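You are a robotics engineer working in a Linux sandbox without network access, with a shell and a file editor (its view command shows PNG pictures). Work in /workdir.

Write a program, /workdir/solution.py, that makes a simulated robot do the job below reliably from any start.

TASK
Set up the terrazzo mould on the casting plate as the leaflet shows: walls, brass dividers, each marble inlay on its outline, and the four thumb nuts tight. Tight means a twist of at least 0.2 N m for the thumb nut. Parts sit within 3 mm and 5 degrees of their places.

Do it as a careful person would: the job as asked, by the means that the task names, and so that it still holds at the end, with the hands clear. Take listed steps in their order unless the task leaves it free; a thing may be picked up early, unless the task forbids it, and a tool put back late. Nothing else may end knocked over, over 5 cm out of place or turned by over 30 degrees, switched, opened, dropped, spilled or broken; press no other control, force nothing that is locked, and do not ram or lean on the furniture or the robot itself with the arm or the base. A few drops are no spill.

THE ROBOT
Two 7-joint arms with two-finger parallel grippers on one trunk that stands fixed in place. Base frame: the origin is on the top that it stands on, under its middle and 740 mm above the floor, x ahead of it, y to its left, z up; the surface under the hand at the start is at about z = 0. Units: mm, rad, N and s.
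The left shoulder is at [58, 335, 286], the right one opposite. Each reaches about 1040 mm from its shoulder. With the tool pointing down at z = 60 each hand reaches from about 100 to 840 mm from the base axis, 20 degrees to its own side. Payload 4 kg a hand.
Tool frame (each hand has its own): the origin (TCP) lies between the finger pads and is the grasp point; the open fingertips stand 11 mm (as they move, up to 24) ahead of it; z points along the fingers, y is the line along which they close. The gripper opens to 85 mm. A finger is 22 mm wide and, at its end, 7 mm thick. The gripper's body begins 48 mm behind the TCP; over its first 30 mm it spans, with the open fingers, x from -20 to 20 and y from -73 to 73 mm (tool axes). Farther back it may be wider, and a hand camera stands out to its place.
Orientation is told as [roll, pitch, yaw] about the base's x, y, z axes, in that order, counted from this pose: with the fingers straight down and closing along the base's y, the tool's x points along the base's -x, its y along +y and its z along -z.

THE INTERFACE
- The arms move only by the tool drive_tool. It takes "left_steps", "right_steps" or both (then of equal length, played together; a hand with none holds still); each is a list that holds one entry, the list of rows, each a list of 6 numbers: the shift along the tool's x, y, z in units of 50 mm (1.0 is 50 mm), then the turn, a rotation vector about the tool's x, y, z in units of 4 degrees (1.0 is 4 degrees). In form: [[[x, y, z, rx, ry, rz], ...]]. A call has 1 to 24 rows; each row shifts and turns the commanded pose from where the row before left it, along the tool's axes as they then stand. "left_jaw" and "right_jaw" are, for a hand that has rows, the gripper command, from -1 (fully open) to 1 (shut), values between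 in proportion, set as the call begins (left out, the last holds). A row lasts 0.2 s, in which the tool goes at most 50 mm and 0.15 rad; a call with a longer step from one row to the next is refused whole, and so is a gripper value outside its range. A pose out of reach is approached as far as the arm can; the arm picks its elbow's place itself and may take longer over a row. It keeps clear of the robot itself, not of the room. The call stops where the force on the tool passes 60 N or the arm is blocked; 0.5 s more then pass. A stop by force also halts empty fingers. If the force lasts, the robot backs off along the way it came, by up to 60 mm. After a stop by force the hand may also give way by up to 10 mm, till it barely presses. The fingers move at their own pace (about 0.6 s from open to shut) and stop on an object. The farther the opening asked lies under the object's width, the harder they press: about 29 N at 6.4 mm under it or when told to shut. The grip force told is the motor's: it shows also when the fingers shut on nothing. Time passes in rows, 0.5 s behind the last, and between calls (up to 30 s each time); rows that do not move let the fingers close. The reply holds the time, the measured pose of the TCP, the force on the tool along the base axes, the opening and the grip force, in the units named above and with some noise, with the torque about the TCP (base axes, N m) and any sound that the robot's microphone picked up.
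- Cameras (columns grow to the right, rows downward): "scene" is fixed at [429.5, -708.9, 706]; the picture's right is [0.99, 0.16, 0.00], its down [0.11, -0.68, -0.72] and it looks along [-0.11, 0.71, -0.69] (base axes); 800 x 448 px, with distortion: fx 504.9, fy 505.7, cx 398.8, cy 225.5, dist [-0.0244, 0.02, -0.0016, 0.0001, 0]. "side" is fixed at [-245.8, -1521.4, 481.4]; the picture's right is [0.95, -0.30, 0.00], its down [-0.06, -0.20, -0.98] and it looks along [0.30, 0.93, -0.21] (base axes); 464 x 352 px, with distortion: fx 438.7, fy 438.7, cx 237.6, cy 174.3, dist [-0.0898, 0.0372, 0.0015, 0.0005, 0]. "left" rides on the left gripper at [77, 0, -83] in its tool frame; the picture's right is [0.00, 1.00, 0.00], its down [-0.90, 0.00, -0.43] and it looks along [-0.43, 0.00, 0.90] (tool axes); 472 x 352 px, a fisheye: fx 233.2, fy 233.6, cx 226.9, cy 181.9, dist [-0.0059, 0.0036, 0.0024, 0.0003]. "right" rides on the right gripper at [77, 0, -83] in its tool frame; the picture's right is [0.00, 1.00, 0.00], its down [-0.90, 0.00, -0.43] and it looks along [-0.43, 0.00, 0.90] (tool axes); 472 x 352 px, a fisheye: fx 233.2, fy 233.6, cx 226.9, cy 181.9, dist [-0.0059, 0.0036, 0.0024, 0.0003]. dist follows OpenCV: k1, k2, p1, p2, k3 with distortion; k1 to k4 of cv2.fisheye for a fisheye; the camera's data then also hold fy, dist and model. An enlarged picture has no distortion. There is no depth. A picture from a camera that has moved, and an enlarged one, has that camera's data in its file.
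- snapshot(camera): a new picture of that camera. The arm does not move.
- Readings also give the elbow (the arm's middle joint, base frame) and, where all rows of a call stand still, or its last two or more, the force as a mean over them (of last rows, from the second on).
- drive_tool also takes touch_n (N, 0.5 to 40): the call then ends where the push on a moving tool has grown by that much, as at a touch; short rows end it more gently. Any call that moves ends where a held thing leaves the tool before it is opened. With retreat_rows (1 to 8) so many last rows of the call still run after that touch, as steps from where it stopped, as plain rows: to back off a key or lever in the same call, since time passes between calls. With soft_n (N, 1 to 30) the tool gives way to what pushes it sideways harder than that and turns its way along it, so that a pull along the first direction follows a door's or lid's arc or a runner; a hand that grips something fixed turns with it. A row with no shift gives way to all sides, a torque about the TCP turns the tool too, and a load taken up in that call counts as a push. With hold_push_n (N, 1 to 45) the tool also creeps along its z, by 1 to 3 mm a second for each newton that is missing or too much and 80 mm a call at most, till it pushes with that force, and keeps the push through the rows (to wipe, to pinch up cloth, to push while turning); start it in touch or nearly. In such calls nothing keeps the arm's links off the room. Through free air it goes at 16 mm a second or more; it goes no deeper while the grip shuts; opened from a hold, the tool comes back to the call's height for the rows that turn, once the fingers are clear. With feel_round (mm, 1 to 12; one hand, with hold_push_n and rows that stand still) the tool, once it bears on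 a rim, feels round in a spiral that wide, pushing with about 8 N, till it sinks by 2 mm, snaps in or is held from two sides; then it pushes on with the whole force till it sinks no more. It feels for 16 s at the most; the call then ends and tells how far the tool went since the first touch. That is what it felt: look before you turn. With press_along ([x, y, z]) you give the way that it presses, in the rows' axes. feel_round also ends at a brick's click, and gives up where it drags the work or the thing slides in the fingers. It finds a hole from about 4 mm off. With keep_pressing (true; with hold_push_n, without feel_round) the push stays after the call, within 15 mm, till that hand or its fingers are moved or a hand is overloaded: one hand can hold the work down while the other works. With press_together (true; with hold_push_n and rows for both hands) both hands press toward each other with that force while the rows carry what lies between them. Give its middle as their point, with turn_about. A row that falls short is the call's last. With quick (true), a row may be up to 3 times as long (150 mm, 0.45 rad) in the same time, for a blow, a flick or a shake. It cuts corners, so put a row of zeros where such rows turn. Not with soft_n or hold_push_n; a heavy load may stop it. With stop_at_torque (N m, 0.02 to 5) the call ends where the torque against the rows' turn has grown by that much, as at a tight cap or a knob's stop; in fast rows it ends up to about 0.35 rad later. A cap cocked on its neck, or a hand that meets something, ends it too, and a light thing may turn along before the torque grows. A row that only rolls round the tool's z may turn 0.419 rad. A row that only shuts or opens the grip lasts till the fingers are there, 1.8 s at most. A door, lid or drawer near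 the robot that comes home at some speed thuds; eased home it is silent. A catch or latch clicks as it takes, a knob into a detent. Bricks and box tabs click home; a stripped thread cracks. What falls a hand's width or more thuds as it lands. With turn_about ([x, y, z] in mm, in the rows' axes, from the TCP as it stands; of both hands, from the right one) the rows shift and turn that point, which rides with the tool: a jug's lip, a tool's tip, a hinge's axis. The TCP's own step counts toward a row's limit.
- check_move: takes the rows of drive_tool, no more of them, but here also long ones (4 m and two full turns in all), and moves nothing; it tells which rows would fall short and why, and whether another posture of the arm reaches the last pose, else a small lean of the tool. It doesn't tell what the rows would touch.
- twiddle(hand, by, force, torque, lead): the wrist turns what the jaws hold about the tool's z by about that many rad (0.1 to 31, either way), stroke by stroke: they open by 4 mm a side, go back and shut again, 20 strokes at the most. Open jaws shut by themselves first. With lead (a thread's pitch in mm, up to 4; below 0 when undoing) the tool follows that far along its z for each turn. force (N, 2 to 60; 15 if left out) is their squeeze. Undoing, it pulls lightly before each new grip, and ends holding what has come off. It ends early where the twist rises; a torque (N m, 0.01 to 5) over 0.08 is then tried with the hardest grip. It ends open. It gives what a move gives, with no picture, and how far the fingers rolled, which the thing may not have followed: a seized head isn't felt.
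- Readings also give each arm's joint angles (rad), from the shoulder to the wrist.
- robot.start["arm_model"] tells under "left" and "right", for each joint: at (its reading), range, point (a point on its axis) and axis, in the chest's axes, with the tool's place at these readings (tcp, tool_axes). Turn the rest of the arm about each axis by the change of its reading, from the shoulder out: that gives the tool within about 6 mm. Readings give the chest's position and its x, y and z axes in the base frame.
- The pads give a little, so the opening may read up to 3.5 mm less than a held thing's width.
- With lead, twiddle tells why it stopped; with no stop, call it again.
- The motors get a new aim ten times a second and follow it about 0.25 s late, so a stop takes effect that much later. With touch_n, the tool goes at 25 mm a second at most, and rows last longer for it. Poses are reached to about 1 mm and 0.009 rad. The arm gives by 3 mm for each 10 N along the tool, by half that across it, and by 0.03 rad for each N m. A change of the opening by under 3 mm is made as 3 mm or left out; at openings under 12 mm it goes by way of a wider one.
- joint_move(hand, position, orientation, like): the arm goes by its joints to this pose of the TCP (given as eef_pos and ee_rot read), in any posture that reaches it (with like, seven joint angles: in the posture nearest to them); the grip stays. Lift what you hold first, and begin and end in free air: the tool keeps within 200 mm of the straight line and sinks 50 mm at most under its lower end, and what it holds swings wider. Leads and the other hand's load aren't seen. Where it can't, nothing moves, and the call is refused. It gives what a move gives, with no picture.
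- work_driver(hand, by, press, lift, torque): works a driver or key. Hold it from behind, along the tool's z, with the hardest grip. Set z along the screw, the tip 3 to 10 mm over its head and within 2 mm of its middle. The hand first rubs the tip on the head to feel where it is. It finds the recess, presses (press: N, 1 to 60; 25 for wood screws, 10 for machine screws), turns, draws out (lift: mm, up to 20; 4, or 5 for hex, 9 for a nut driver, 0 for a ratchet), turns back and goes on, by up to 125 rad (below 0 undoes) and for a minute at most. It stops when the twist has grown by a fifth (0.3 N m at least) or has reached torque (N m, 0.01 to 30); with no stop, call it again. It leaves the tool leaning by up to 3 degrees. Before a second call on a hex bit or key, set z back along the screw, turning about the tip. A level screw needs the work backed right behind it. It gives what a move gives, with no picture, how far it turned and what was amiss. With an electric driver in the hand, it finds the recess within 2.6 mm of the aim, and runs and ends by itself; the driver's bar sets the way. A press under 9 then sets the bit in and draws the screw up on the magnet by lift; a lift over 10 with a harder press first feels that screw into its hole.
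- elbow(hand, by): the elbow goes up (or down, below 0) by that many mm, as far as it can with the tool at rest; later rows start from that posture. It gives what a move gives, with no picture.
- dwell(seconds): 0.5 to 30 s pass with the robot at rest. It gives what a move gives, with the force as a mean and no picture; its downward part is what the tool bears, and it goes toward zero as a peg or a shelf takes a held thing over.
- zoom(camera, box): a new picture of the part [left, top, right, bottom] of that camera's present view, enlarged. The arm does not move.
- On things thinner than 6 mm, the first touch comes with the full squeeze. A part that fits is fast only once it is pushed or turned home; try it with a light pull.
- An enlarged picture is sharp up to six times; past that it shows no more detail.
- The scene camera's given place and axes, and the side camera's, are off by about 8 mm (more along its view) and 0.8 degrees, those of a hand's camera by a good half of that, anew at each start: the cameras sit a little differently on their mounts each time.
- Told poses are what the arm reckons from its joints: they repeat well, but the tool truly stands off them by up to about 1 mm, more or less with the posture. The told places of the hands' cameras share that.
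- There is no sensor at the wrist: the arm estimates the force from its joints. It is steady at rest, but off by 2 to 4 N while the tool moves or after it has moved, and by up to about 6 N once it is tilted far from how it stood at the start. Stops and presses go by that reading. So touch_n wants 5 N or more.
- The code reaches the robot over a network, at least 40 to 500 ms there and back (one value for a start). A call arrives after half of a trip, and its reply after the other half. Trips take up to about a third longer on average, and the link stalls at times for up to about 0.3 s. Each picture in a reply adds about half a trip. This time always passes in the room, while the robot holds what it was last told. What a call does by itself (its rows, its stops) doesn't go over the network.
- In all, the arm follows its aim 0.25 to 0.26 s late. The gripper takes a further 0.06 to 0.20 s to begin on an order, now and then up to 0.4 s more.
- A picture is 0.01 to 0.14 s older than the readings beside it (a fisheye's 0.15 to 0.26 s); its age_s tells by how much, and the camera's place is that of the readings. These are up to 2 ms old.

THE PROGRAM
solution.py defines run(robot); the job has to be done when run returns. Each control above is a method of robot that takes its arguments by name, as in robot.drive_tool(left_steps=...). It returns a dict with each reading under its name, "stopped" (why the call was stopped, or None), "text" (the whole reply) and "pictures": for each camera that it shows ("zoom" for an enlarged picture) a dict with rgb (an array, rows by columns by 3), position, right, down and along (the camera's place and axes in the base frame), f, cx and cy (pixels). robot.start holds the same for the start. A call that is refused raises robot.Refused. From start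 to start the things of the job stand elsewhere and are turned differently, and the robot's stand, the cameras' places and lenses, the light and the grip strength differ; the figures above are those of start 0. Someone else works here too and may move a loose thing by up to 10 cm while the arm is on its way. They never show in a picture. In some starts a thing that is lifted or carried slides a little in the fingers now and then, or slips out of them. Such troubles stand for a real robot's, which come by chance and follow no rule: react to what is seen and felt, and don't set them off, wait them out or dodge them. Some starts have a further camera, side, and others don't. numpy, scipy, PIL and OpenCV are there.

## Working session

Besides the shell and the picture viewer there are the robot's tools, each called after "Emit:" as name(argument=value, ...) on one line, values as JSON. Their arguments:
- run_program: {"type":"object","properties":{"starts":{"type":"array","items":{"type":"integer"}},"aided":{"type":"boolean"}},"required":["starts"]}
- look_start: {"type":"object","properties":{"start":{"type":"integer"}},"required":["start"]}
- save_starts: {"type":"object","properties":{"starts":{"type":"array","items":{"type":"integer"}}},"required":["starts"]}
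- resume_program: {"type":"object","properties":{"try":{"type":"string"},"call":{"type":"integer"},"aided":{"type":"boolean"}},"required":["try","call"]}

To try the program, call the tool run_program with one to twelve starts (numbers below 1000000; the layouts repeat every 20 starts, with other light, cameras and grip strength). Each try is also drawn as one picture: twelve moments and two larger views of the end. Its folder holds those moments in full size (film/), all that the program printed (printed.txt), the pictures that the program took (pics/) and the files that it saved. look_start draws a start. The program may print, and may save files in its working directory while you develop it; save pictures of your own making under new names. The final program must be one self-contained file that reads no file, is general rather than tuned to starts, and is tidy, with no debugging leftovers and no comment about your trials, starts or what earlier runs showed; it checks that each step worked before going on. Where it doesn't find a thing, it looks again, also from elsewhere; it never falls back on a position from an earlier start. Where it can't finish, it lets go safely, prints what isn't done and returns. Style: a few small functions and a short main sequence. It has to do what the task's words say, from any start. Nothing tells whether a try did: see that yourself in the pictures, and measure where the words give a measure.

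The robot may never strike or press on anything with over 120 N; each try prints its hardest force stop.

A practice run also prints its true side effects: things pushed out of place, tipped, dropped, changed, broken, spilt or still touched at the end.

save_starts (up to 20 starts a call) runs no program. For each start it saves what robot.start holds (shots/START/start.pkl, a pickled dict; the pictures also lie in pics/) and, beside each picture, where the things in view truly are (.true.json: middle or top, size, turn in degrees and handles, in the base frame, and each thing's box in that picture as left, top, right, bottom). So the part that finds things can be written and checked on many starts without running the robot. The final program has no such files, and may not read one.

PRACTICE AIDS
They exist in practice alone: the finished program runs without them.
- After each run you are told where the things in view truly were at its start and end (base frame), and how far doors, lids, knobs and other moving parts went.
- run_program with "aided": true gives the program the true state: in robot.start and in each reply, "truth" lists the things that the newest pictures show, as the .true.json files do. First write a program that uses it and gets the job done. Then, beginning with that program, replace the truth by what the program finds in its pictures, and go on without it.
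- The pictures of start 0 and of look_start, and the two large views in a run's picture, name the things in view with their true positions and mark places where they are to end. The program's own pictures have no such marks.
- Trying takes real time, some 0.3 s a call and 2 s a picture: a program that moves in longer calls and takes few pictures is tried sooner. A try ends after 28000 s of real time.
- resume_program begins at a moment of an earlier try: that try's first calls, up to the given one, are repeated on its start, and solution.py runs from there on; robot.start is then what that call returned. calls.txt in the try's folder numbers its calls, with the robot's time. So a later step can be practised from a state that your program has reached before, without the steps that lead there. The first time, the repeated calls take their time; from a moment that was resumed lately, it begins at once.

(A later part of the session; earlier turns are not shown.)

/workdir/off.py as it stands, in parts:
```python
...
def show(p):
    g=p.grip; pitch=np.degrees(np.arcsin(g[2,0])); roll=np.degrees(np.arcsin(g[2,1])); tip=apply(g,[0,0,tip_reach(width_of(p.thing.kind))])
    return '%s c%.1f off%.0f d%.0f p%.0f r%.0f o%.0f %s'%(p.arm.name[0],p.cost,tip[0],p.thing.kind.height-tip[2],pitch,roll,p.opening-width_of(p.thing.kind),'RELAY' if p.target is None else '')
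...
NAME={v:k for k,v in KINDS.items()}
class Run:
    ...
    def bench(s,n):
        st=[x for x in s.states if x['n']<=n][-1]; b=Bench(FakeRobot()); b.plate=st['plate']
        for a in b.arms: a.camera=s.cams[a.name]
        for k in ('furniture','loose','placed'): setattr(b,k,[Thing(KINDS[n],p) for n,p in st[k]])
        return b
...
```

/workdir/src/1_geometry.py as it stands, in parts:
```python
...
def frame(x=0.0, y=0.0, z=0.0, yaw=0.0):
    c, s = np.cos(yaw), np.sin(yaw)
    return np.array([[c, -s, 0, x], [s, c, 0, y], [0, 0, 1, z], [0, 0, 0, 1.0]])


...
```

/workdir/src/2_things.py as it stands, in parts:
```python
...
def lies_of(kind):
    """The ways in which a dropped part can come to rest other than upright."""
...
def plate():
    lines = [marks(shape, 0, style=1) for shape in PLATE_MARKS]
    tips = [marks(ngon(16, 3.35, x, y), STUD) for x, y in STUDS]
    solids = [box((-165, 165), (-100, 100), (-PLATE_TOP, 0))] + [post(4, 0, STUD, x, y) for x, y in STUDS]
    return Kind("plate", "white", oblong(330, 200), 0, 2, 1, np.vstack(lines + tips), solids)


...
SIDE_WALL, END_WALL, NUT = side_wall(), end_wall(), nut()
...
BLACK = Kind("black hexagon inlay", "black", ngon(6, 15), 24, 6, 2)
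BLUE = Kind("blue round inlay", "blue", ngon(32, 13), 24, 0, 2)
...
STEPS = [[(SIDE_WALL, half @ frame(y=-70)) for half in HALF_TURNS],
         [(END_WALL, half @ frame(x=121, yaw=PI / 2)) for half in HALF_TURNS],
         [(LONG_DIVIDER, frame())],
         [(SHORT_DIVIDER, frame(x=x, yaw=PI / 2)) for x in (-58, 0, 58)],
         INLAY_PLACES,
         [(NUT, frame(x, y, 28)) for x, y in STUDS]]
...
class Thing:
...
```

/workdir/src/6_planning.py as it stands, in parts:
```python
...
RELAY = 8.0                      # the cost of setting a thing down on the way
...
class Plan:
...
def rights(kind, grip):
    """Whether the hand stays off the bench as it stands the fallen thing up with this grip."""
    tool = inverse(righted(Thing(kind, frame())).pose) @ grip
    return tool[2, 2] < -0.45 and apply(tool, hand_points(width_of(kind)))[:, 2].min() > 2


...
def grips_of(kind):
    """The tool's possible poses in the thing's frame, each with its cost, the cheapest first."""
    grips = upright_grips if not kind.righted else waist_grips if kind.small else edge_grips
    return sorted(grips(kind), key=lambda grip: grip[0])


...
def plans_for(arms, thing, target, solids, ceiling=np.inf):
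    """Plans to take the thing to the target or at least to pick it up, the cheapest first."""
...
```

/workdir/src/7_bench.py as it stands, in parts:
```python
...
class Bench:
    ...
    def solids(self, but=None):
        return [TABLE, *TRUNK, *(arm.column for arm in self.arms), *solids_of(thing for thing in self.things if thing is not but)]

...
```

```bash
cd /workdir && grep -E "plan thumb nut/2" runs/019_start1/log.txt | cut -c1-120; cat > t64.py <<'E'
from off import *
r=Run('019_1'); b=r.bench(739); target=b.plate@STEPS[5][0][1]
for k in lies_of(NUT)+lies_of(BLUE)+lies_of(BLACK):
    G=grips_of(k); print(NAME[k],len(G),'cheap',[(round(c,1),show(Plan(c,b.arms[0],Thing(k,frame()),frame(),g,40,0))[7:22],rights(k,g)) for c,g in G[:3]])
    t=time.time(); p=next(plans_for(b.arms,Thing(k,frame(400,330,0,1)),target,b.solids(),RELAY),None); print('   ',p and show(p),'%.1fs'%(time.time()-t))
E
timeout 500 python t64.py; python - <<'E'
import re,glob,collections
S=collections.defaultdict(list); tries=collections.defaultdict(list)
for f in glob.glob('/workdir/runs/01[3479]_*/log.txt'):
    n=0;k=None
    for l in open(f):
        m=re.match(r'\s+held \d+ ([a-z ]+) ([0-9.]+) .*?(tilt (\d+))?$',l.rstrip())
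        if m:
            k=m.group(1); n+=1; t=int(m.group(4) or 0); t=min(t%90,90-t%90); S[k,t>8].append(float(m.group(2)))
        elif not l.startswith('    ') and n: tries[k].append(n); n=0
import numpy as np
for k in sorted(S): print(k,len(S[k]),np.percentile(S[k],[0,2,10,50,100]).round(2))
for k in tries: print(k,sorted(collections.Counter(tries[k]).items()))
E
```

```text
  plan thumb nut/2 left c12.2 off-8 d12 p30 r0 o43 RELAY [516.0, 286.4, -0.0, 0.0, -0.0, -75.0]
  plan thumb nut/2 left c11.9 off-8 d12 p30 r0 o43 RELAY [516.4, 287.1, 0.0, -0.0, -0.0, -75.0]
thumb nut/0 86 cheap [(np.float64(0.7), 'off2 d17 p45 r0', np.True_), (np.float64(1.1), 'off2 d16 p60 r0', np.True_), (np.float64(1.6), 'off4 d17 p-30 r', np.True_)]
    l c2.6 off4 d17 p-30 r0 o15 RELAY 0.0s
thumb nut/1 92 cheap [(np.float64(-0.2), ' off-7 d16 p60 ', np.True_), (np.float64(-0.0), ' off-4 d17 p45 ', np.True_), (np.float64(0.0), 'off-7 d10 p60 r', np.True_)]
    l c1.4 off3 d18 p0 r0 o15 RELAY 0.0s
thumb nut/2 110 cheap [(np.float64(-0.1), ' off-4 d16 p60 ', np.True_), (np.float64(0.1), 'off-4 d17 p45 r', np.True_), (np.float64(1.5), 'off-1 d17 p45 r', np.True_)]
    None 3.0s
blue round inlay/0 94 cheap [(np.float64(1.2), 'off-4 d16 p60 r', np.True_), (np.float64(1.4), 'off-1 d17 p45 r', np.True_), (np.float64(1.5), 'off-1 d16 p60 r', np.True_)]
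    l c2.7 off-4 d11 p60 r0 o15 RELAY 0.1s
black hexagon inlay/0 94 cheap [(np.float64(1.2), 'off-4 d16 p60 r', np.True_), (np.float64(1.4), 'off-1 d17 p45 r', np.True_), (np.float64(1.5), 'off-1 d16 p60 r', np.True_)]
    l c2.7 off-4 d11 p60 r0 o15 RELAY 0.1s
('black hexagon inlay', False) 20 [0.66 0.66 0.66 0.74 0.82]
('blue round inlay', False) 16 [0.69 0.69 0.7  0.75 0.81]
('end wall', False) 59 [0.48 0.49 0.55 0.64 0.79]
('end wall', True) 118 [0.24 0.3  0.38 0.45 0.53]
('green round inlay', False) 35 [0.65 0.66 0.69 0.73 0.81]
('long divider', False) 14 [0.61 0.61 0.61 0.68 0.73]
('red square inlay', False) 18 [0.7  0.71 0.75 0.8  0.94]
('red square inlay', True) 20 [0.39 0.4  0.42 0.5  0.58]
('short divider', False) 40 [0.64 0.66 0.72 0.87 0.93]
('short divider', True) 4 [0.74 0.74 0.75 0.8  0.87]
('side wall', False) 60 [0.42 0.42 0.46 0.57 0.72]
('thumb nut', False) 71 [0.78 0.78 0.83 0.87 0.93]
side wall [(2, 21), (3, 1), (5, 3)]
end wall [(2, 18), (4, 2), (10, 1), (15, 1), (18, 6)]
long divider [(2, 7)]
short divider [(2, 17), (5, 2)]
black hexagon inlay [(2, 10)]
blue round inlay [(2, 8)]
red square inlay [(2, 10), (18, 1)]
green round inlay [(2, 9), (17, 1)]
thumb nut [(2, 11), (5, 1), (11, 4)]
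```

```bash
cd /workdir && ls && wc -l src/*.py && cat src/1_*.py src/2_*.py
```

```text
ba.py
base.py
cal.pkl
cams_011_0.pkl
cams_011_2.pkl
collect_tail.py
ctx.sh
dev_tail.py
ed.py
ev.sh
exp_tail.py
inject_tail.py
mk.sh
mv.py
off.py
old
ov.py
pics
recal.pkl
rep.sh
resume_tail.py
runs
shots
sl.py
solution.py
src
start0
t1.py
t10.py
t11.py
t12.py
t13.py
t14.py
t15.py
t16.py
t17.py
t18.py
t19.py
t2.py
t20.py
t21.py
t22.py
t23.py
t24.py
t25.py
t26.py
t27.py
t28.py
t3.py
t30.py
t31.py
t32.py
t33.py
t34.py
t35.py
t36.py
t37.py
t38.py
t39.py
t4.py
t40.py
t41.py
t5.py
t50.py
t51.py
t52.py
t53.py
t54.py
t6.py
t60.py
t61.py
t62.py
t63.py
t64.py
t7.py
t8.py
t9.py
topple_tail.py
u.py
v
x0.pkl
y0.pkl
   82 src/1_geometry.py
  319 src/2_things.py
  162 src/3_vision.py
  217 src/4_finding.py
  204 src/5_arm.py
  210 src/6_planning.py
  196 src/7_bench.py
  359 src/8_job.py
 1749 total
"""Sets up the terrazzo mould: walls, dividers, inlays and thumb nuts, in the leaflet's order.

Lengths are in mm. A pose is a 4 x 4 matrix in the base frame. A thing's own frame has its
origin under its middle, x along its length and z up.
"""
import contextlib
import functools
import heapq
import itertools
from dataclasses import dataclass, field, replace

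import cv2
import numpy as np
from scipy import ndimage, optimize
from scipy.spatial.transform import Rotation

PI = np.pi
DOWN = np.diag([1.0, -1.0, -1.0, 1.0])


class Trouble(Exception):
    """A step didn't go as planned; `lost` is a thing that is no longer where it was."""

    def __init__(self, what, lost=None):
        super().__init__(what)
        self.lost = lost


# ---------------------------------------------------------------- geometry

def frame(x=0.0, y=0.0, z=0.0, yaw=0.0):
    c, s = np.cos(yaw), np.sin(yaw)
    return np.array([[c, -s, 0, x], [s, c, 0, y], [0, 0, 1, z], [0, 0, 0, 1.0]])


def motion(twist):
    """The pose for a shift and a rotation vector."""
    pose = frame(*twist[:3])
    pose[:3, :3] = Rotation.from_rotvec(twist[3:]).as_matrix()
    return pose


def turn(axis, angle):
    return motion(np.eye(6)[3 + axis] * angle)


def raised(pose, height):
    return frame(z=height) @ pose


def between(a, b):
    """The shift and rotation vector from pose a to pose b, in a's axes."""
    step = inverse(a) @ b
    return np.r_[step[:3, 3], Rotation.from_matrix(step[:3, :3]).as_rotvec()]


def inverse(pose):
    return np.linalg.inv(pose)


def apply(pose, points):
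    return np.asarray(points, float) @ pose[:3, :3].T + pose[:3, 3]


def heading(pose):
    return np.arctan2(pose[1, 0], pose[0, 0])


def wrap(angle, period=2 * PI):
    return (angle + period / 2) % period - period / 2


def norm(vectors):
    return np.linalg.norm(vectors, axis=-1)


def unit(vectors):
    return vectors / np.maximum(norm(vectors), 1e-9)[..., None]


def grid(*axes):
    return np.stack(np.meshgrid(*axes, indexing="ij"), -1).reshape(-1, len(axes))


# ---------------------------------------------------------------- solids

@dataclass
class Solid:
    """A box with its middle at pose; its upright edges are rounded with radius `corner`."""
    pose: np.ndarray
    half: np.ndarray
    corner: float = 0.0

    def moved(self, pose):
        return Solid(pose @ self.pose, self.half, self.corner)

    def distance(self, points):
        out = np.abs(apply(inverse(self.pose), points)) - self.half
        flat = out[..., :2] + self.corner
        side = norm(np.maximum(flat, 0)) + np.minimum(flat.max(-1), 0) - self.corner
        both = np.stack([side, out[..., 2]], -1)
        return norm(np.maximum(both, 0)) + np.minimum(both.max(-1), 0)

    def hides(self, points, eye):
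        start = apply(inverse(self.pose), eye)
        ray = apply(inverse(self.pose), points) - start + 1e-9
        a, b = (-self.half - start) / ray, (self.half - start) / ray
        enter, leave = np.minimum(a, b).max(-1), np.maximum(a, b).min(-1)
        return (enter < leave) & (enter > 0) & (enter < 1 - 1.5 / norm(ray))

    def skin(self, spacing):
        """Points all over the surface."""
        points = grid(*[np.linspace(-h, h, int(2 * h / spacing) + 2) for h in self.half])
        points = points[(np.abs(points) > self.half - 1e-6).any(1)]
        core = np.clip(points[:, :2], self.corner - self.half[:2], self.half[:2] - self.corner)
        bulge = points[:, :2] - core
        points[:, :2] = core + unit(bulge) * np.minimum(norm(bulge), self.corner)[:, None]
        return apply(self.pose, points)


def box(xs, ys, zs, corner=0.0):
    ends = np.array([xs, ys, zs], float)
    return Solid(frame(*ends.mean(1)), np.abs(ends[:, 1] - ends[:, 0]) / 2, corner)


def post(radius, bottom, top, x=0.0, y=0.0):
    return box((x - radius, x + radius), (y - radius, y + radius), (bottom, top), radius)


def clearance(points, solids):
    """The least distance from any of the points to any of the solids, up to 40."""
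    points = np.ascontiguousarray(points.reshape(-1, 3).T)
    low, high, least = points.min(1), points.max(1), 40.0
    for solid in solids:
        middle, extent = solid.pose[:3, 3], np.abs(solid.pose[:3, :3]) @ solid.half + max(least, 0)
        if (middle + extent > low).all() and (middle - extent < high).all():
            near = (np.abs(points - middle[:, None]) < extent[:, None]).all(0)
            least = solid.distance(points[:, near].T).min(initial=least)
    return least


def tip_reach(gap):
    """How far the fingertips stand ahead of the TCP at this opening."""
    return 11 + 0.93 * (np.sqrt(57.1 ** 2 - (gap / 2 - 4.9) ** 2) - 43)


def hand_solids(gap):
    """The fingers with their links, the gripper's body and its cameras, in the tool frame."""
    tip, solids = tip_reach(gap), []
    for side in (1, -1):
        for width, inner, outer, zs in ((11, 0, 7, (tip - 39, tip)), (8, 7, 13, (tip - 39, tip - 7)),
                                        (18, 4, 18, (-55, tip - 40)), (13, 18, 33, (-55, tip - 42)),
                                        (13, 33, max(34, 56 - gap / 2), (-55, tip - 54))):
            solids.append(box((-width, width), side * (gap / 2 + np.array([inner, outer])), zs))
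    return solids + [box((-20, 20), (-73, 73), (-92, -56)), box((-52, 38), (-42, 42), (-120, -80), 25),
                     box((58, 98), (-18, 18), (-118, -78)), box((35, 78), (-46, 46), (-170, -130)),
                     post(44, -310, -120)]


# ---------------------------------------------------------------- what the things look like

def ngon(sides, radius, x=0.0, y=0.0):
    angles = np.arange(sides) * 2 * PI / sides
    return np.c_[x + radius * np.cos(angles), y + radius * np.sin(angles)]


def oblong(length, width, slots=(), depth=0.0):
    """An outline, anticlockwise, with slots (middle, width) cut into its +y side."""
    x, y = length / 2, width / 2
    corners = [(-x, y), (-x, -y), (x, -y), (x, y)]
    for middle, wide in sorted(slots, reverse=True):
        a, b = middle + wide / 2, middle - wide / 2
        corners += [(a, y), (a, y - depth), (b, y - depth), (b, y)]
    return np.array(corners, float)


def edge(a, b, faces=((0, 0, 1), (0, 0, 1)), style=0, spacing=2.5):
    """Samples along an edge, a row each: point, direction, the two faces' normals and the style.

    Style 0 is a step in colour, 1 a printed line, 2 an edge that shows only in silhouette.
    """
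    a, b = np.array(a, float), np.array(b, float)
    count = max(1, int(norm(b - a) / spacing))
    shares = (np.arange(count) + 1.0) / (count + 1)
    return np.array([np.r_[a + (b - a) * t, unit(b - a), faces[0], faces[1], style] for t in shares])


def moved_edges(pose, edges):
    vectors = [edges[:, k:k + 3] @ pose[:3, :3].T for k in (3, 6, 9)]
    return np.column_stack([apply(pose, edges[:, :3]), *vectors, edges[:, 12]])


def sides_of(outline):
    for a, b in zip(outline, np.roll(outline, -1, 0)):
        yield a, b, np.r_[unit(b - a)[::-1] * [1, -1], 0]


def marks(outline, z, style=0, up=1):
    faces = [(0, 0, up)] * 2
    return np.vstack([edge([*a, z], [*b, z], faces, style) for a, b, _ in sides_of(outline)])


def prism(outline, bottom, top, spacing=2.5):
    sides, rows = list(sides_of(outline)), []
    for (a, b, out), (_, _, before) in zip(sides, sides[-1:] + sides):
        fine = spacing if norm(b - a) > 15 or len(outline) > 28 else 1.2
        rows += [edge([*a, top], [*b, top], [out, (0, 0, 1)], 0, fine),
                 edge([*a, bottom], [*b, bottom], [out, (0, 0, -1)], 0, 2 * fine),
                 edge([*a, bottom], [*a, top], [out, before], 2, 3)]
    return np.vstack(rows)


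def notches(places, half_width, ys, z, up=1):
    return np.vstack([edge((x + side * half_width, ys[0], z), (x + side * half_width, ys[1], z), [(0, 0, up)] * 2, 0, 0.7)
                      for x in places for side in (1, -1)])


@dataclass(eq=False)
class Kind:
    name: str
    colour: str
    outline: np.ndarray          # of the top face
    height: float
    symmetry: int                # turns about z that leave it alike; 0 for a round thing
    count: int
    edges: np.ndarray = None
    solids: list = None
    core: tuple = ()             # solids that hide some of its own edges
    righted: "Kind" = None       # of a fallen thing: how it stands after the next quarter turn
    rest: np.ndarray = field(default_factory=frame)  # the upright part's frame in this one's

    def __post_init__(self):
        self.half = np.r_[self.outline.max(0), self.height / 2]
        self.small = self.half[0] < 20
        self.top = np.c_[grid(np.linspace(-0.8, 0.8, 9), [-0.4, 0, 0.4]) * self.half[:2], np.full(27, self.height)]
        if self.edges is None:
            self.edges = prism(self.outline * (1 - 0.3 / self.half[1]), 0.3, self.height - 0.3)
        if self.solids is None:
            corner = {0: self.half[0], 6: 11}.get(self.symmetry, 0)
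            self.solids = [Solid(frame(z=self.height / 2), self.half, corner)]

    @property
    def part(self):
        return self.righted.part if self.righted else self

    @property
    def turns(self):
        """The turns about z that leave it alike."""
        count = self.symmetry or 24
        return [frame(yaw=2 * PI * k / count) for k in range(count)]

    def skin(self):
        return self.solids[0].skin(6)

    def gripped(self):
        """The kind with more weight on its cross edges, which alone tell how it lies along the fingers."""
        across = (np.abs(self.edges[:, 4]) > 0.9) | self.small
        return replace(self, edges=np.vstack([self.edges[~across][::3], *[self.edges[across]] * 3]))

    def moved(self, pose):
        return replace(self, edges=moved_edges(pose, self.edges), core=[solid.moved(pose) for solid in self.core])


def side_wall():
    outline = oblong(306, 24, [(x, 6) for x in (-58, 0, 58)] + [(-121, 13.4), (121, 13.4)], 5)
    holes = [marks(ngon(20, 4.5, x), z, up=up) for x in (-139, 139) for z, up in ((28, 1), (0, -1))]
    lips = [notches((-58, 0, 58), 1.9, (7, 12), 25.5), notches((-121, 121), 5.5, (7, 12), 25.5)]
    return Kind("side wall", "white", outline, 28, 1, 2, np.vstack([prism(outline, 0, 28, 4), *holes, *lips]),
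                core=[box((-130, 130), (-10, 6.5), (1, 27.5))])


def end_wall():
    """A wall whose slotted side is bevelled at the top, beside the slot and at both ends."""
    bottom = oblong(122.6, 9.6, [(0, 3.8)], 3.8)
    half = np.array([(61.2, -4.8), (61.2, 1), (60.1, 1), (60.1, 4.8), (3.1, 4.8), (3.1, 1)])
    top = np.vstack([half, half[::-1] * [-1, 1]])
    rows = [edges[np.abs(edges[:, 2] - z) < span] for edges, z, span in
            ((prism(top, 0, 27.7), 27.7, 0.1), (prism(bottom, 0.2, 25.7), 0, 25.6))]
    return Kind("end wall", "orange", oblong(123, 10, [(0, 6)], 4), 28, 1, 2, np.vstack([*rows, notches([0], 1.9, (1, 5), 25.5)]),
                core=[box((-30, 30), (-3, 0.5), (1, 27))])


def divider(name, length, count, top_notches=()):
    """A strip with bevelled lower corners; the parts between top notches are bevelled above too."""
    x = length / 2
    top = [(x, 22), (x - 1.2, 24)] if top_notches else [(x, 24)]
    top += [(middle + dx, z) for middle in top_notches for dx, z in ((3.1, 24), (1.9, 22), (-1.9, 22), (-3.1, 24)) if middle + dx > 0]
    half = np.array([(x - 1.2, 0), (x, 2), *top])
    sides = list(sides_of(np.vstack([half, half[::-1] * [-1, 1]])))
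    rows = []
    for (a, b, out), (_, _, before) in zip(sides, sides[-1:] + sides):
        rows += [edge([*a, z], [*b, z], [out, (0, 0, np.sign(z))]) for z in (-1.6, 1.6) if norm(b - a) > 5]
        rows += [edge([*a, -1.5], [*a, 1.5], [out, before], 0, 0.7)]
    return Kind(name, "brass", oblong(length, 3), 24, 2, count, moved_edges(turn(0, PI / 2), np.vstack(rows)))


def nut():
    edges = np.vstack([prism(ngon(32, 13.75), 7, 18.1), marks(ngon(24, 4.35), 18.1)])
    return Kind("thumb nut", "brass", ngon(32, 14), 19, 0, 4, edges, core=[post(9.5, 7.5, 17.5)])


def fallen(kind, tip, symmetry, righted=None, more_edges=()):
    """The kind as it lies on the bench after tipping over by this turn."""
    edges = np.vstack([kind.edges, *more_edges])
    if kind.symmetry:
        edges[:, 12] = 0
    points = apply(tip, edges[:, :3])
    low, size = points.min(0), np.ptp(points, axis=0)
    rest = frame(*-low - size * [0.5, 0.5, 0]) @ tip
    outline = oblong(*size[:2]) if symmetry else kind.outline
    return Kind(kind.name, kind.colour, outline, size[2], symmetry, kind.count, moved_edges(rest, edges),
                core=[solid.moved(rest) for solid in kind.core], righted=righted or kind, rest=rest)


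@functools.cache
def lies_of(kind):
    """The ways in which a dropped part can come to rest other than upright."""
    if kind is NUT:
        collar = [prism(ngon(32, 8.2), -0.7, 7), marks(ngon(24, 4.35), -0.7, up=-1)]
        on_rim, leaning = [fallen(kind, turn(1, np.radians(angle)), 1, None, collar) for angle in (90, 58.5)]
        return [on_rim, leaning, fallen(kind, turn(1, PI), 0, on_rim, collar)]
    if kind in INLAYS:
        return [] if kind is RED else [fallen(kind, turn(1, PI / 2) @ turn(2, PI / 6), 2)]
    if kind in DIVIDERS:
        cuts = notches((-58, 0, 58), 1.9, (12, 22), 1.5) if kind is LONG_DIVIDER else notches([0, 0], 1.9, (2, 12), 1.5)
        face = np.vstack([cuts, edge((-kind.half[0], 2, 1.5), (kind.half[0], 2, 1.5))])
        return [fallen(kind, turn(0, -PI / 2), 1, None, [moved_edges(turn(0, PI / 2), face)])]
    return [fallen(kind, turn(0, side * PI / 2), 1) for side in (1, -1)]


def plate():
    lines = [marks(shape, 0, style=1) for shape in PLATE_MARKS]
    tips = [marks(ngon(16, 3.35, x, y), STUD) for x, y in STUDS]
    solids = [box((-165, 165), (-100, 100), (-PLATE_TOP, 0))] + [post(4, 0, STUD, x, y) for x, y in STUDS]
    return Kind("plate", "white", oblong(330, 200), 0, 2, 1, np.vstack(lines + tips), solids)


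def leaflet():
    """A sheet on a stand; its frame lies under the middle of the foot edge, with y to the back."""
    lean = frame(z=2) @ turn(0, np.radians(60))
    corners = apply(lean, [(-212, 304, 0), (-212, 0, 0), (212, 0, 0), (212, 304, 0)])
    edges = np.vstack([edge(a, b, [lean[:3, 2]] * 2, spacing=6) for a, b in zip(corners, corners[1:])])
    solids = [box((-214, 214), (0, 306), (-8, 0)).moved(lean), box((-214, 214), (0, 200), (0, 4)),
              box((-214, 214), (40, 152), (0, 65)), box((-214, 214), (90, 152), (0, 150))]
    return Kind("leaflet", "white", oblong(424, 4), 2, 1, 1, edges, solids)


PLATE_TOP, STUD, RACK_TOP = 15.0, 41.3, 18.0
STUDS = [(x, y) for y in (70, -70) for x in (139, -139)]
SIDE_WALL, END_WALL, NUT = side_wall(), end_wall(), nut()
LONG_DIVIDER, SHORT_DIVIDER = divider("long divider", 238, 1, (58, 0)), divider("short divider", 123, 3)
BLACK = Kind("black hexagon inlay", "black", ngon(6, 15), 24, 6, 2)
BLUE = Kind("blue round inlay", "blue", ngon(32, 13), 24, 0, 2)
RED = Kind("red square inlay", "red", oblong(24, 24), 24, 4, 2)
GREEN = Kind("green round inlay", "green", ngon(32, 13), 24, 0, 2)
WALLS, DIVIDERS, INLAYS = [SIDE_WALL, END_WALL], [LONG_DIVIDER, SHORT_DIVIDER], [BLACK, BLUE, RED, GREEN]

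# The leaflet's plan in the plate's frame: x runs to the reader's right, y away from the reader.
HALF_TURNS = (frame(), frame(yaw=PI))
INLAY_PLACES = [(kind, half @ frame(x, 29, 0, PI / 4 * (kind is RED)))
                for kind, x in zip(INLAYS, (-87, -29, 29, 87)) for half in HALF_TURNS]
STEPS = [[(SIDE_WALL, half @ frame(y=-70)) for half in HALF_TURNS],
         [(END_WALL, half @ frame(x=121, yaw=PI / 2)) for half in HALF_TURNS],
         [(LONG_DIVIDER, frame())],
         [(SHORT_DIVIDER, frame(x=x, yaw=PI / 2)) for x in (-58, 0, 58)],
         INLAY_PLACES,
         [(NUT, frame(x, y, 28)) for x, y in STUDS]]
PARTS = [*WALLS, *DIVIDERS, *INLAYS, NUT]

PLATE_MARKS = [{BLACK: ngon(6, 17.05), RED: ngon(4, 18.9)}.get(kind, ngon(32, 14.95)) + pose[:2, 3] for kind, pose in INLAY_PLACES]
PLATE, LEAFLET = plate(), leaflet()
JAR = Kind("jar", "black", ngon(32, 37), 95, 0, 1)
RACK = Kind("rack", "green", oblong(160, 109), 6, 2, 1,
            np.vstack([marks(oblong(160, 109), 6)] + [marks(oblong(160, 18) + (0, y), RACK_TOP) for y in (-45, 45)]),
            [box((-80, 80), (-55, 55), (0, 6))] + [box((-80, 80), (y - 9, y + 9), (0, RACK_TOP)) for y in (-45, 45)])
BACK = Kind("wall of the room", "white", oblong(1200, 2), 0, 1, 1, edge((-650, 0, 0), (600, 0, 0), spacing=6),
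            [box((-1500, 1500), (0, 200), (0, 1500))])
TABLE = box((-2000, 2000), (-2000, 2000), (-100, 0))
TRUNK = [post(49, 0, 60), box((-130, 62), (-32, 32), (0, 120)),
         box((-22, 22), (-22, 22), (0, 900)).moved(frame(z=100) @ turn(1, -0.24))]


@dataclass(eq=False)
class Thing:
    kind: Kind
    pose: np.ndarray
    score: float = 1.0

    @property
    def solids(self):
        return [solid.moved(self.pose) for solid in self.kind.solids]

    @property
    def lengthwise(self):
        return (self.pose @ self.kind.rest)[:3, 0]


def solids_of(things):
    return [solid for thing in things for solid in thing.solids]
```

```bash
cd /workdir && cat src/3_*.py src/4_*.py
```

```text
# ---------------------------------------------------------------- pictures and fitting

SCATTER = np.random.default_rng(0).uniform(-1, 1, (100, 60, 6)) * np.linspace(0, 1, 60)[:, None] ** 0.3


@dataclass
class Camera:
    """What is known of a hand's camera: its pose in the tool frame, and its colour cast."""
    mount: np.ndarray
    balance: np.ndarray = field(default_factory=lambda: np.ones(3))


def told_pose(picture):
    pose = np.eye(4)
    pose[:3] = np.c_[picture["right"], picture["down"], picture["along"], picture["position"]]
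    return pose


class View:
    """An enlarged picture, with the solids of the hand that stand in its way."""

    def __init__(self, picture, camera, tool, gap):
        self.camera, self.tool, self.hand = camera, tool, [solid.moved(tool) for solid in hand_solids(gap)]
        self.focal, self.centre = picture["f"], np.array([picture["cx"], picture["cy"]])
        rgb = picture["rgb"].astype(np.float32)
        self.rgb = cv2.GaussianBlur(rgb * (170 / np.percentile(rgb.mean(2), 70)), (0, 0), 0.9)
        self.size = np.array(rgb.shape[1::-1])
        self.maps = None

    @property
    def pose(self):
        return self.tool @ self.camera.mount

    def pixels(self, points):
        local = apply(inverse(self.pose), points)
        return local[..., :2] / np.maximum(local[..., 2:], 1.0) * self.focal + self.centre

    def sees(self, points, solids=()):
        pixels = self.pixels(points)
        seen = ((pixels > 3) & (pixels < self.size - 4)).all(-1)
        for solid in [*self.hand, *solids]:
            seen[seen] = ~solid.hides(points[seen], self.pose[:3, 3])
        return seen

    def sample(self, pixels, image=None):
        pixels = pixels.astype(np.float32)
        return cv2.remap(self.rgb if image is None else image, pixels[..., 0], pixels[..., 1], cv2.INTER_CUBIC,
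                         borderMode=cv2.BORDER_REPLICATE)

    def edge_maps(self):
        """How much each pixel looks like a step, in eight directions, and like a dark line."""
        if self.maps is None:
            gy, gx = np.gradient(self.rgb, axis=(0, 1))
            steps = np.array([norm(gx * np.cos(a) + gy * np.sin(a)) for a in np.arange(8) * PI / 8], np.float32)
            steps = np.maximum(steps - 0.7 * np.roll(steps, 4, 0), 0)
            line = cv2.morphologyEx(self.rgb.mean(2), cv2.MORPH_BLACKHAT, np.ones((9, 9), np.uint8))
            self.maps = np.array([cv2.GaussianBlur(m / (m + 12), (0, 0), 1.0) for m in [*steps, line]])
        return self.maps


class Trace:
    """A model's edges as they should lie in one view, and how they move with the model."""

    def __init__(self, view, edges, pose, solids):
        eye = apply(inverse(pose), view.pose[:3, 3])
        ray = unit(eye - edges[:, :3])
        first, second = (ray * edges[:, 6:9]).sum(1), (ray * edges[:, 9:12]).sum(1)
        facing = np.where(edges[:, 12] == 2, first * second < 0, np.maximum(first, second) > 0.12)
        edges = edges[facing & (norm(np.cross(ray, edges[:, 3:6])) > 0.2)]
        edges = edges[view.sees(apply(pose, edges[:, :3]), solids)]
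        self.view, self.points, self.line = view, edges[:, :3], edges[:, 12] == 1
        self.pixels = self.project(pose)
        self.normal = unit(view.pixels(apply(pose, self.points + edges[:, 3:6] * 0.1)) - self.pixels)[:, ::-1] * [1, -1]
        self.flow = np.stack([(self.project(pose @ motion(d * 1e-4)) - self.pixels) * 1e4 for d in np.eye(6)], -1)

    def project(self, pose):
        return self.view.pixels(apply(pose, self.points))

    def rate(self, twists, stride):
        """The edge strength under the model for each of many trial motions."""
        maps, pick = self.view.edge_maps(), slice(None, None, stride)
        direction = np.round(np.arctan2(self.normal[pick, 1], self.normal[pick, 0]) * 8 / PI).astype(int) % 8
        layer = np.where(self.line[pick], 8, direction)[:, None]
        u, v = [np.clip(self.pixels[pick, k, None] + self.flow[pick, k] @ twists.T + 0.5, 0, self.view.size[k] - 1).astype(np.int32)
                for k in (0, 1)]
        return maps[layer, v, u].sum(0)

    def peaks(self):
        """Across each sample: where the picture has edges (in pixels) and how clear they are."""
        offsets = np.arange(-6, 6.1, 0.5)
        across = self.pixels[:, None] + offsets[:, None] * self.normal[:, None]
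        along = self.normal[:, None, ::-1] * [1, -1]
        colours = np.mean([self.view.sample(across + k * along) for k in (-1, 0, 1)], 0)
        grey = colours.mean(2)
        step = norm(colours[:, 2:] - colours[:, :-2])[:, 2:-2]
        dark = grey[:, 6:] + grey[:, :-6] - 2 * grey[:, 3:-3]
        response = np.where(self.line[:, None], dark, step)
        a, b, c = response[:, :-2], response[:, 1:-1], response[:, 2:]
        is_peak = (b > a) & (b >= c) & (b > 0)
        where = offsets[4:-4] + 0.25 * (a - c) / np.where(is_peak, a - 2 * b + c, np.inf)
        return where, np.where(is_peak, b ** 2 / (b ** 2 + 7.0 ** 2), 0)


def traces_of(views, kind, pose, solids):
    solids = [*solids, *(solid.moved(pose) for solid in kind.core)]
    traces = [Trace(view, kind.edges, pose, solids) for view in views]
    return [trace for trace in traces if len(trace.points) >= 6]


def search(traces, slack):
    """The best motion within the slack, from a grid; a coarse grid is refined round its best nodes."""
    speed = np.percentile(norm(np.vstack([t.flow for t in traces]).transpose(0, 2, 1)), 80, axis=0) + 1e-6
    pitch = 2.0
    while np.prod(2 * (slack * speed // pitch) + 1) > 25000:
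        pitch *= 1.1
    twists = grid(*[np.arange(-n, n + 1) * pitch / s for n, s in zip(slack * speed // pitch, speed)])
    stride = sum(len(t.points) for t in traces) // 250 + 1
    while True:
        rating = sum(trace.rate(twists, stride) for trace in traces) * (1 - 0.02 * ((twists / (slack + 1e-9)) ** 2).sum(1))
        if pitch < 3:
            return twists[np.argmax(rating)]
        pitch /= 1.4
        twists = np.clip(twists[np.argsort(-rating)[:100], None] + SCATTER * pitch / speed, -slack, slack).reshape(-1, 6)


def refine(traces, slack, strayed, widths):
    """The motion that draws the model onto the nearest edges, and each sample's support."""
    slope = np.vstack([(t.flow * t.normal[..., None]).sum(1) for t in traces])
    where, clear = [np.vstack(part) for part in zip(*[t.peaks() for t in traces])]
    blur = np.maximum(1, 0.33 * norm(slope[:, :3]))[:, None]     # bevels widen an edge that is seen from close by
    prior, twist = 12 / (slack + 1e-7) ** 2, np.zeros(6)
    for width in widths:
        match = clear * np.exp(-0.5 * ((where - (slope @ twist)[:, None]) / (width * blur)) ** 2)
        share = match / (match.sum(1, keepdims=True) + 0.3)
        twist = np.linalg.solve(slope.T @ (slope * share.sum(1)[:, None]) + np.diag(prior * 0.1),
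                                slope.T @ (share * where).sum(1) - prior * 0.1 * strayed)
    return twist, (clear * (np.abs(where - (slope @ twist)[:, None]) < 1.2 * blur)).max(1)


def fit(views, kind, guess, slack, solids=()):
    """The thing of this kind near the guess; slack bounds its shift and turn in its own axes.

    Its score is the share of its visible edges that the pictures bear out.
    """
    slack = np.array(slack, float) * [1, 1, 1, 1, 1, kind.symmetry > 0]
    traces = traces_of(views, kind, guess, solids)
    if not traces:
        return Thing(kind, guess, 0.0)
    pose, support = guess @ motion(search(traces, slack)), [0.0]
    for widths in ((2, 1.7, 1.4, 1.2), (1.2, 1, 0.8, 0.8)):
        traces = traces_of(views, kind, pose, solids)
        if traces:
            twist, support = refine(traces, slack, between(guess, pose), widths)
            pose = pose @ motion(twist)
    return Thing(kind, pose, np.sum(support) / (len(support) + 4))


def best(things):
    """The thing with the highest score; its score is 0 if there is none."""
    return max(things, key=lambda thing: thing.score, default=Thing(None, frame(), 0.0))


# ---------------------------------------------------------------- finding things on the bench

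HUES = {"green": (138, 25, 0.05), "blue": (-117, 25, 0.04), "red": (16, 13, 0.13), "orange": (46, 9, 0.42), "brass": (75, 12, 0.38)}
SURE = 0.5                       # the score from which a fit is believed
CELL = 1.5                       # mm to a pixel of a plan view
BENCH = grid(np.arange(-120, 800, CELL), np.arange(-700, 700, CELL)).reshape(-1, int(1400 / CELL) + 1, 2)


def plan_view(views, picture_of, z, solids=(), backdrop=()):
    """The mean of the views' pictures, laid on the level plane at height z.

    It leaves out what the solids hide and what is seen against the backdrop's solids.
    """
    points = np.dstack([BENCH, np.full(BENCH.shape[:2], z)])
    total, count = np.zeros((2, *BENCH.shape[:2]), np.float32)
    for view in views:
        few, eye = points[1::3, 1::3], view.pose[:3, 3]
        seen = view.sees(few, solids) & view.sees(eye + (few - eye) * eye[2] / (eye[2] - z), backdrop)
        seen = cv2.resize(seen.astype(np.float32), BENCH.shape[1::-1]) > 0.5
        total += seen * view.sample(view.pixels(points), picture_of(view))
        count += seen
    return total / (count + 0.05)


def stencil(shapes, yaw, draw):
    """The shapes, turned by yaw and drawn on the plan view's grid, with a sum of one."""
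    reach = int(max(norm(shape).max() for shape in shapes) / CELL) + 8
    canvas = np.zeros((2 * reach + 1, 2 * reach + 1), np.uint8)
    turned = [(shape @ frame(yaw=yaw)[:2, :2].T / CELL + reach)[:, ::-1] for shape in shapes]
    draw(canvas, [np.round(shape * 16).astype(np.int32) for shape in turned])
    return canvas.astype(np.float32) / canvas.sum()


def filled(canvas, shapes):
    cv2.fillPoly(canvas, shapes, 255, cv2.LINE_AA, 4)


def outlined(canvas, shapes):
    cv2.polylines(canvas, shapes, True, 255, 1, cv2.LINE_AA, 4)


def best_matches(plans, shapes, yaws, draw, apart):
    """The poses at which the shapes stand out most from their surroundings; `plans` maps heights to plan views."""
    window, = ndimage.find_objects((sum(plans.values()) > 0).astype(int)) or [np.s_[:1, :1]]
    cells = BENCH[window]
    top, height, top_yaw = np.zeros((3, *cells.shape[:2]), np.float32)
    for yaw in yaws:
        inside = stencil(shapes, yaw, draw)
        around = (cv2.dilate(inside, np.ones((11, 11))) > 0) & (cv2.dilate(inside, np.ones((3, 3))) == 0)
        for z, plan in plans.items():
            match = cv2.filter2D(plan[window], -1, inside - 0.8 * around.astype(np.float32) / around.sum(), borderType=cv2.BORDER_CONSTANT)
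            height[match > top], top_yaw[match > top] = z, yaw
            top = np.maximum(top, match)
    peaks = np.argwhere((top == ndimage.maximum_filter(top, int(apart / CELL))) & (top > 0.25 * top.max()))
    peaks = sorted(map(tuple, peaks), key=lambda at: -top[at])
    return [frame(*cells[at], height[at], top_yaw[at]) for at in peaks[:40]]


def find_plate(views):
    plan = cv2.GaussianBlur(plan_view(views, lambda view: view.edge_maps()[8], PLATE_TOP), (0, 0), 1.5)
    guesses = best_matches({PLATE_TOP: plan}, PLATE_MARKS, np.radians(np.arange(-180, 0, 3)), outlined, 40)[:3]
    plate = best(fit([view], PLATE, guess, [12, 12, 12, 0, 0, 0.05]) for guess in guesses for view in views)
    if plate.score < SURE:
        raise Trouble("the casting plate isn't seen")
    return frame(*plate.pose[:2, 3], PLATE_TOP, heading(plate.pose))


def calibrate(camera, views, guess):
    """Learns the camera's true mount and colour cast from views of the plate; gives the plate's pose."""
    points, sightings, greys = np.c_[grid([-100, -35, 35, 100], [-45, 0, 45]), np.zeros(12)], [], []
    for view in views:
        plate = fit([view], PLATE, guess, [20, 20, 22, 0.025, 0.025, 0.04])
        spots = apply(plate.pose, points)
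        if plate.score > SURE and view.sees(spots).any():
            sightings.append((view, view.pixels(spots)))
            greys.append(np.median(view.sample(view.pixels(spots[view.sees(spots)])[None])[0], 0))
    if len(sightings) < 4:
        raise Trouble("the plate's outlines aren't seen")

    def misfit(unknowns):
        camera.mount = told @ motion(unknowns[:6])
        spots = apply(guess @ frame(*unknowns[6:8], 0, unknowns[8]), points)
        return np.r_[np.concatenate([(view.pixels(spots) - seen).ravel() for view, seen in sightings]), unknowns[3:6] * 100]

    told = camera.mount
    unknowns = optimize.least_squares(misfit, np.zeros(9), loss="soft_l1", f_scale=2, x_scale="jac").x
    grey = np.median(unit(np.array(greys)), 0)
    camera.mount, camera.balance = told @ motion(unknowns[:6]), grey.mean() / grey
    return guess @ frame(*unknowns[6:8], 0, unknowns[8])


def likeness(rgb, colour):
    """How much white-balanced pixels look like the colour, from 0 to 1."""
    logs = np.log(np.maximum(rgb, 0) + 8)
    u, v, light = logs[..., 0] - logs[..., 1], logs[..., 1] - logs[..., 2], logs.mean(-1)
    strength = np.hypot(u, v)
    if colour in ("white", "black"):
        return ramp(strength, 0.19, 0.1) * (ramp(light, 5.05, 5.3) if colour == "white" else ramp(light, 5.35, 5.15))
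    hue, spread, faint = HUES[colour]
    off = np.abs(wrap(np.degrees(np.arctan2(v, u)) - hue, 360))
    glare = 0.8 * ramp(light, 5.28, 5.4) * (colour == "brass")
    return np.maximum(ramp(off, spread + 8, spread) * ramp(strength, faint, 1.4 * faint + 0.03), glare)


def ramp(values, zero, one):
    return np.clip((values - zero) / (one - zero), 0, 1).astype(np.float32)


def colour_share(views, thing, solids):
    """The share of the thing that shows its colour: of its top or, as that may glare, of its body."""
    kind, shares = thing.kind, []
    for points in (apply(thing.pose, kind.top), apply(thing.pose, kind.top * [1, 1, 0.2])):
        seen = [(view, view.pixels(points[view.sees(points, solids)])) for view in views]
        hits = [likeness(view.sample(pixels[None])[0] * view.camera.balance, kind.colour) for view, pixels in seen if len(pixels)]
        shares.append(np.concatenate([np.zeros(6), *hits]).mean())
    return max(shares)


def share_in_view(views, thing, solids):
    points = apply(thing.pose, thing.kind.top * [1.2, 1, 1])
    return np.any([view.sees(points, solids) for view in views], 0).mean()


def wholeness(views, thing, solids):
    """A factor for the score of a thing that is seen only in part."""
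    return min(1, share_in_view(views, thing, solids) / 0.85)


def examine(views, kind, guess, slack, solids, colourless=0.0):
    """Fits the thing near the guess; a wrong colour scales its score down to `colourless`."""
    thing = fit(views, kind, guess, slack, solids)
    thing.score *= np.clip(colour_share(views, thing, solids) / 0.5, colourless, 1)
    return thing


def room_round(thing, solids):
    return clearance(apply(thing.pose, np.vstack([thing.kind.top, (0, 0, 2)])), solids)


def can_stand(thing, solids):
    """Whether something bears the thing there, and nothing else takes up its room."""
    borne = thing.pose[2, 3] < 1 or clearance(apply(thing.pose, thing.kind.top * [1, 1, 0]), solids) < 1
    return borne and room_round(thing, solids) > -2.5 and clearance(apply(thing.pose, [0, 0, 5]), solids) > -4


def colour_plan(views, kind, z, solids, backdrop):
    return plan_view(views, lambda view: likeness(view.rgb * view.camera.balance, kind.colour), z, solids, backdrop)


def yaws_of(kind):
    return np.arange(0, PI / max(1, kind.symmetry // 2), min(3 / kind.half[0], 0.2)) if kind.symmetry else [0]


def spins_of(kind, step):
    """Turns about z, this far apart, that change how the kind looks."""
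    return [frame(yaw=spin) for spin in np.arange(0, 2 * PI / (kind.symmetry or 24) - 0.01, step)]


def find(views, kind, floor, solids):
    """The things of the kind that may stand level at this height, clear of the solids."""
    slack = [4 + kind.half[0] / 10, 6 if kind.small else 13, 0, 0, 0, 7 / kind.half[0]]
    plan = colour_plan(views, kind, floor + kind.height - 2, solids, solids if kind.part in INLAYS and not floor else ())
    guesses = best_matches({floor: plan}, [kind.outline], yaws_of(kind), filled, 36)
    guesses = [guess for guess in guesses if can_stand(Thing(kind, guess), solids)][:kind.count + (3 if kind.righted else 7)]
    spins = spins_of(kind, PI / 4 if kind.righted and kind.small else PI)
    found = [examine(views, kind, guess @ spin, slack, solids) for guess in guesses for spin in spins]
    return [replace(thing, score=thing.score * wholeness(views, thing, solids)) for thing in found if room_round(thing, solids) > -0.5]


def fit_leaning(views, kind, guess, slack, solids):
    """Fits a thing that may lean. The guess and the result are poses of its middle."""
    middle = frame(z=kind.half[2])
    seen = fit(views, kind.moved(inverse(middle)), guess, slack, solids)
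    return Thing(kind, seen.pose, seen.score * wholeness(views, Thing(kind, seen.pose @ inverse(middle)), solids))


def lean_at(views, kind, spots, solids):
    """The best fit near the spots: first by the thing's long edges, then along its length."""
    tilt, length = min(0.42, 20 / kind.half[0]), kind.half[0]
    slack = np.array([5 + length / 10, 7, 8, 0.42, tilt, tilt / 2 + 0.2 * kind.small])
    rolls = (0,) if kind.righted or kind.small else (0, 0.8, -0.8)
    thing = best(fit_leaning(views, kind, spot @ turn(0, roll), slack, solids) for spot in spots for roll in rolls)
    slides = [0] if kind.small or thing.score < 0.3 else np.linspace(-0.9, 0.9, 7) * length
    thing = best(fit_leaning(views, kind.gripped, thing.pose @ frame(slide), slack * [1.2, 0.2, 0.2, 0.2, 0.1, 0.1], solids)
                 for slide in slides)
    thing = fit_leaning(views, kind, thing.pose, slack / 3, solids)
    thing = Thing(kind, thing.pose @ frame(z=-kind.half[2]), thing.score * (0.95 - 0.15 * np.arccos(min(1, thing.pose[2, 2]))))
    return replace(thing, score=thing.score * min(1, colour_share(views, thing, solids) / 0.5))


def room_along(thing, solids):
    """The clearance of most of the thing's middle line."""
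    line = apply(thing.pose, grid(np.linspace(-0.8, 0.8, 9), [0], [1]) * thing.kind.half)
    return np.median([clearance(point, solids) for point in line])


def find_leaning(views, part, solids, backdrop):
    """The ways in which the part may lie on or against the solids; this takes views from several sides."""
    plans = {z: colour_plan(views, part, z + 6 * part.small, solids, backdrop) for z in range(10, 75, 10)}
    shape, yaws = (ngon(16, 13), [0]) if part.small else (oblong(2 * part.half[0], 20), yaws_of(part))
    spots = best_matches(plans, [shape], yaws, filled, 36)[:3]
    found = [lean_at(views, kind, [spot @ spin for spot in spots], solids)
             for kind in [part] + lies_of(part) for spin in spins_of(kind, 0.7 if kind.small else PI) if spots]
    return [thing for thing in found if room_along(thing, solids) > -1]


def find_furniture(views, plate, solids):
    """The leaflet and the room's wall, which stand behind the plate, the rack and the jar."""
    guesses = [plate @ frame(x, y, -PLATE_TOP) for x in (-150, -50, 50, 150) for y in (130, 160, 190, 220)]
    leaflet = best(fit(views, LEAFLET, guess, [55, 17, 0, 0, 0, 0.1]) for guess in guesses)
    things = [leaflet, fit(views, BACK, plate @ frame(0, 380, -PLATE_TOP), [0, 40, 0, 0, 0, 0.01], leaflet.solids)]
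    for kind in (RACK, JAR):
        found = find(views, kind, 0, [*solids, *solids_of(things)])
        things += heapq.nlargest(1, [thing for thing in found if thing.score > 0.25], key=lambda thing: thing.score)
    return things
```

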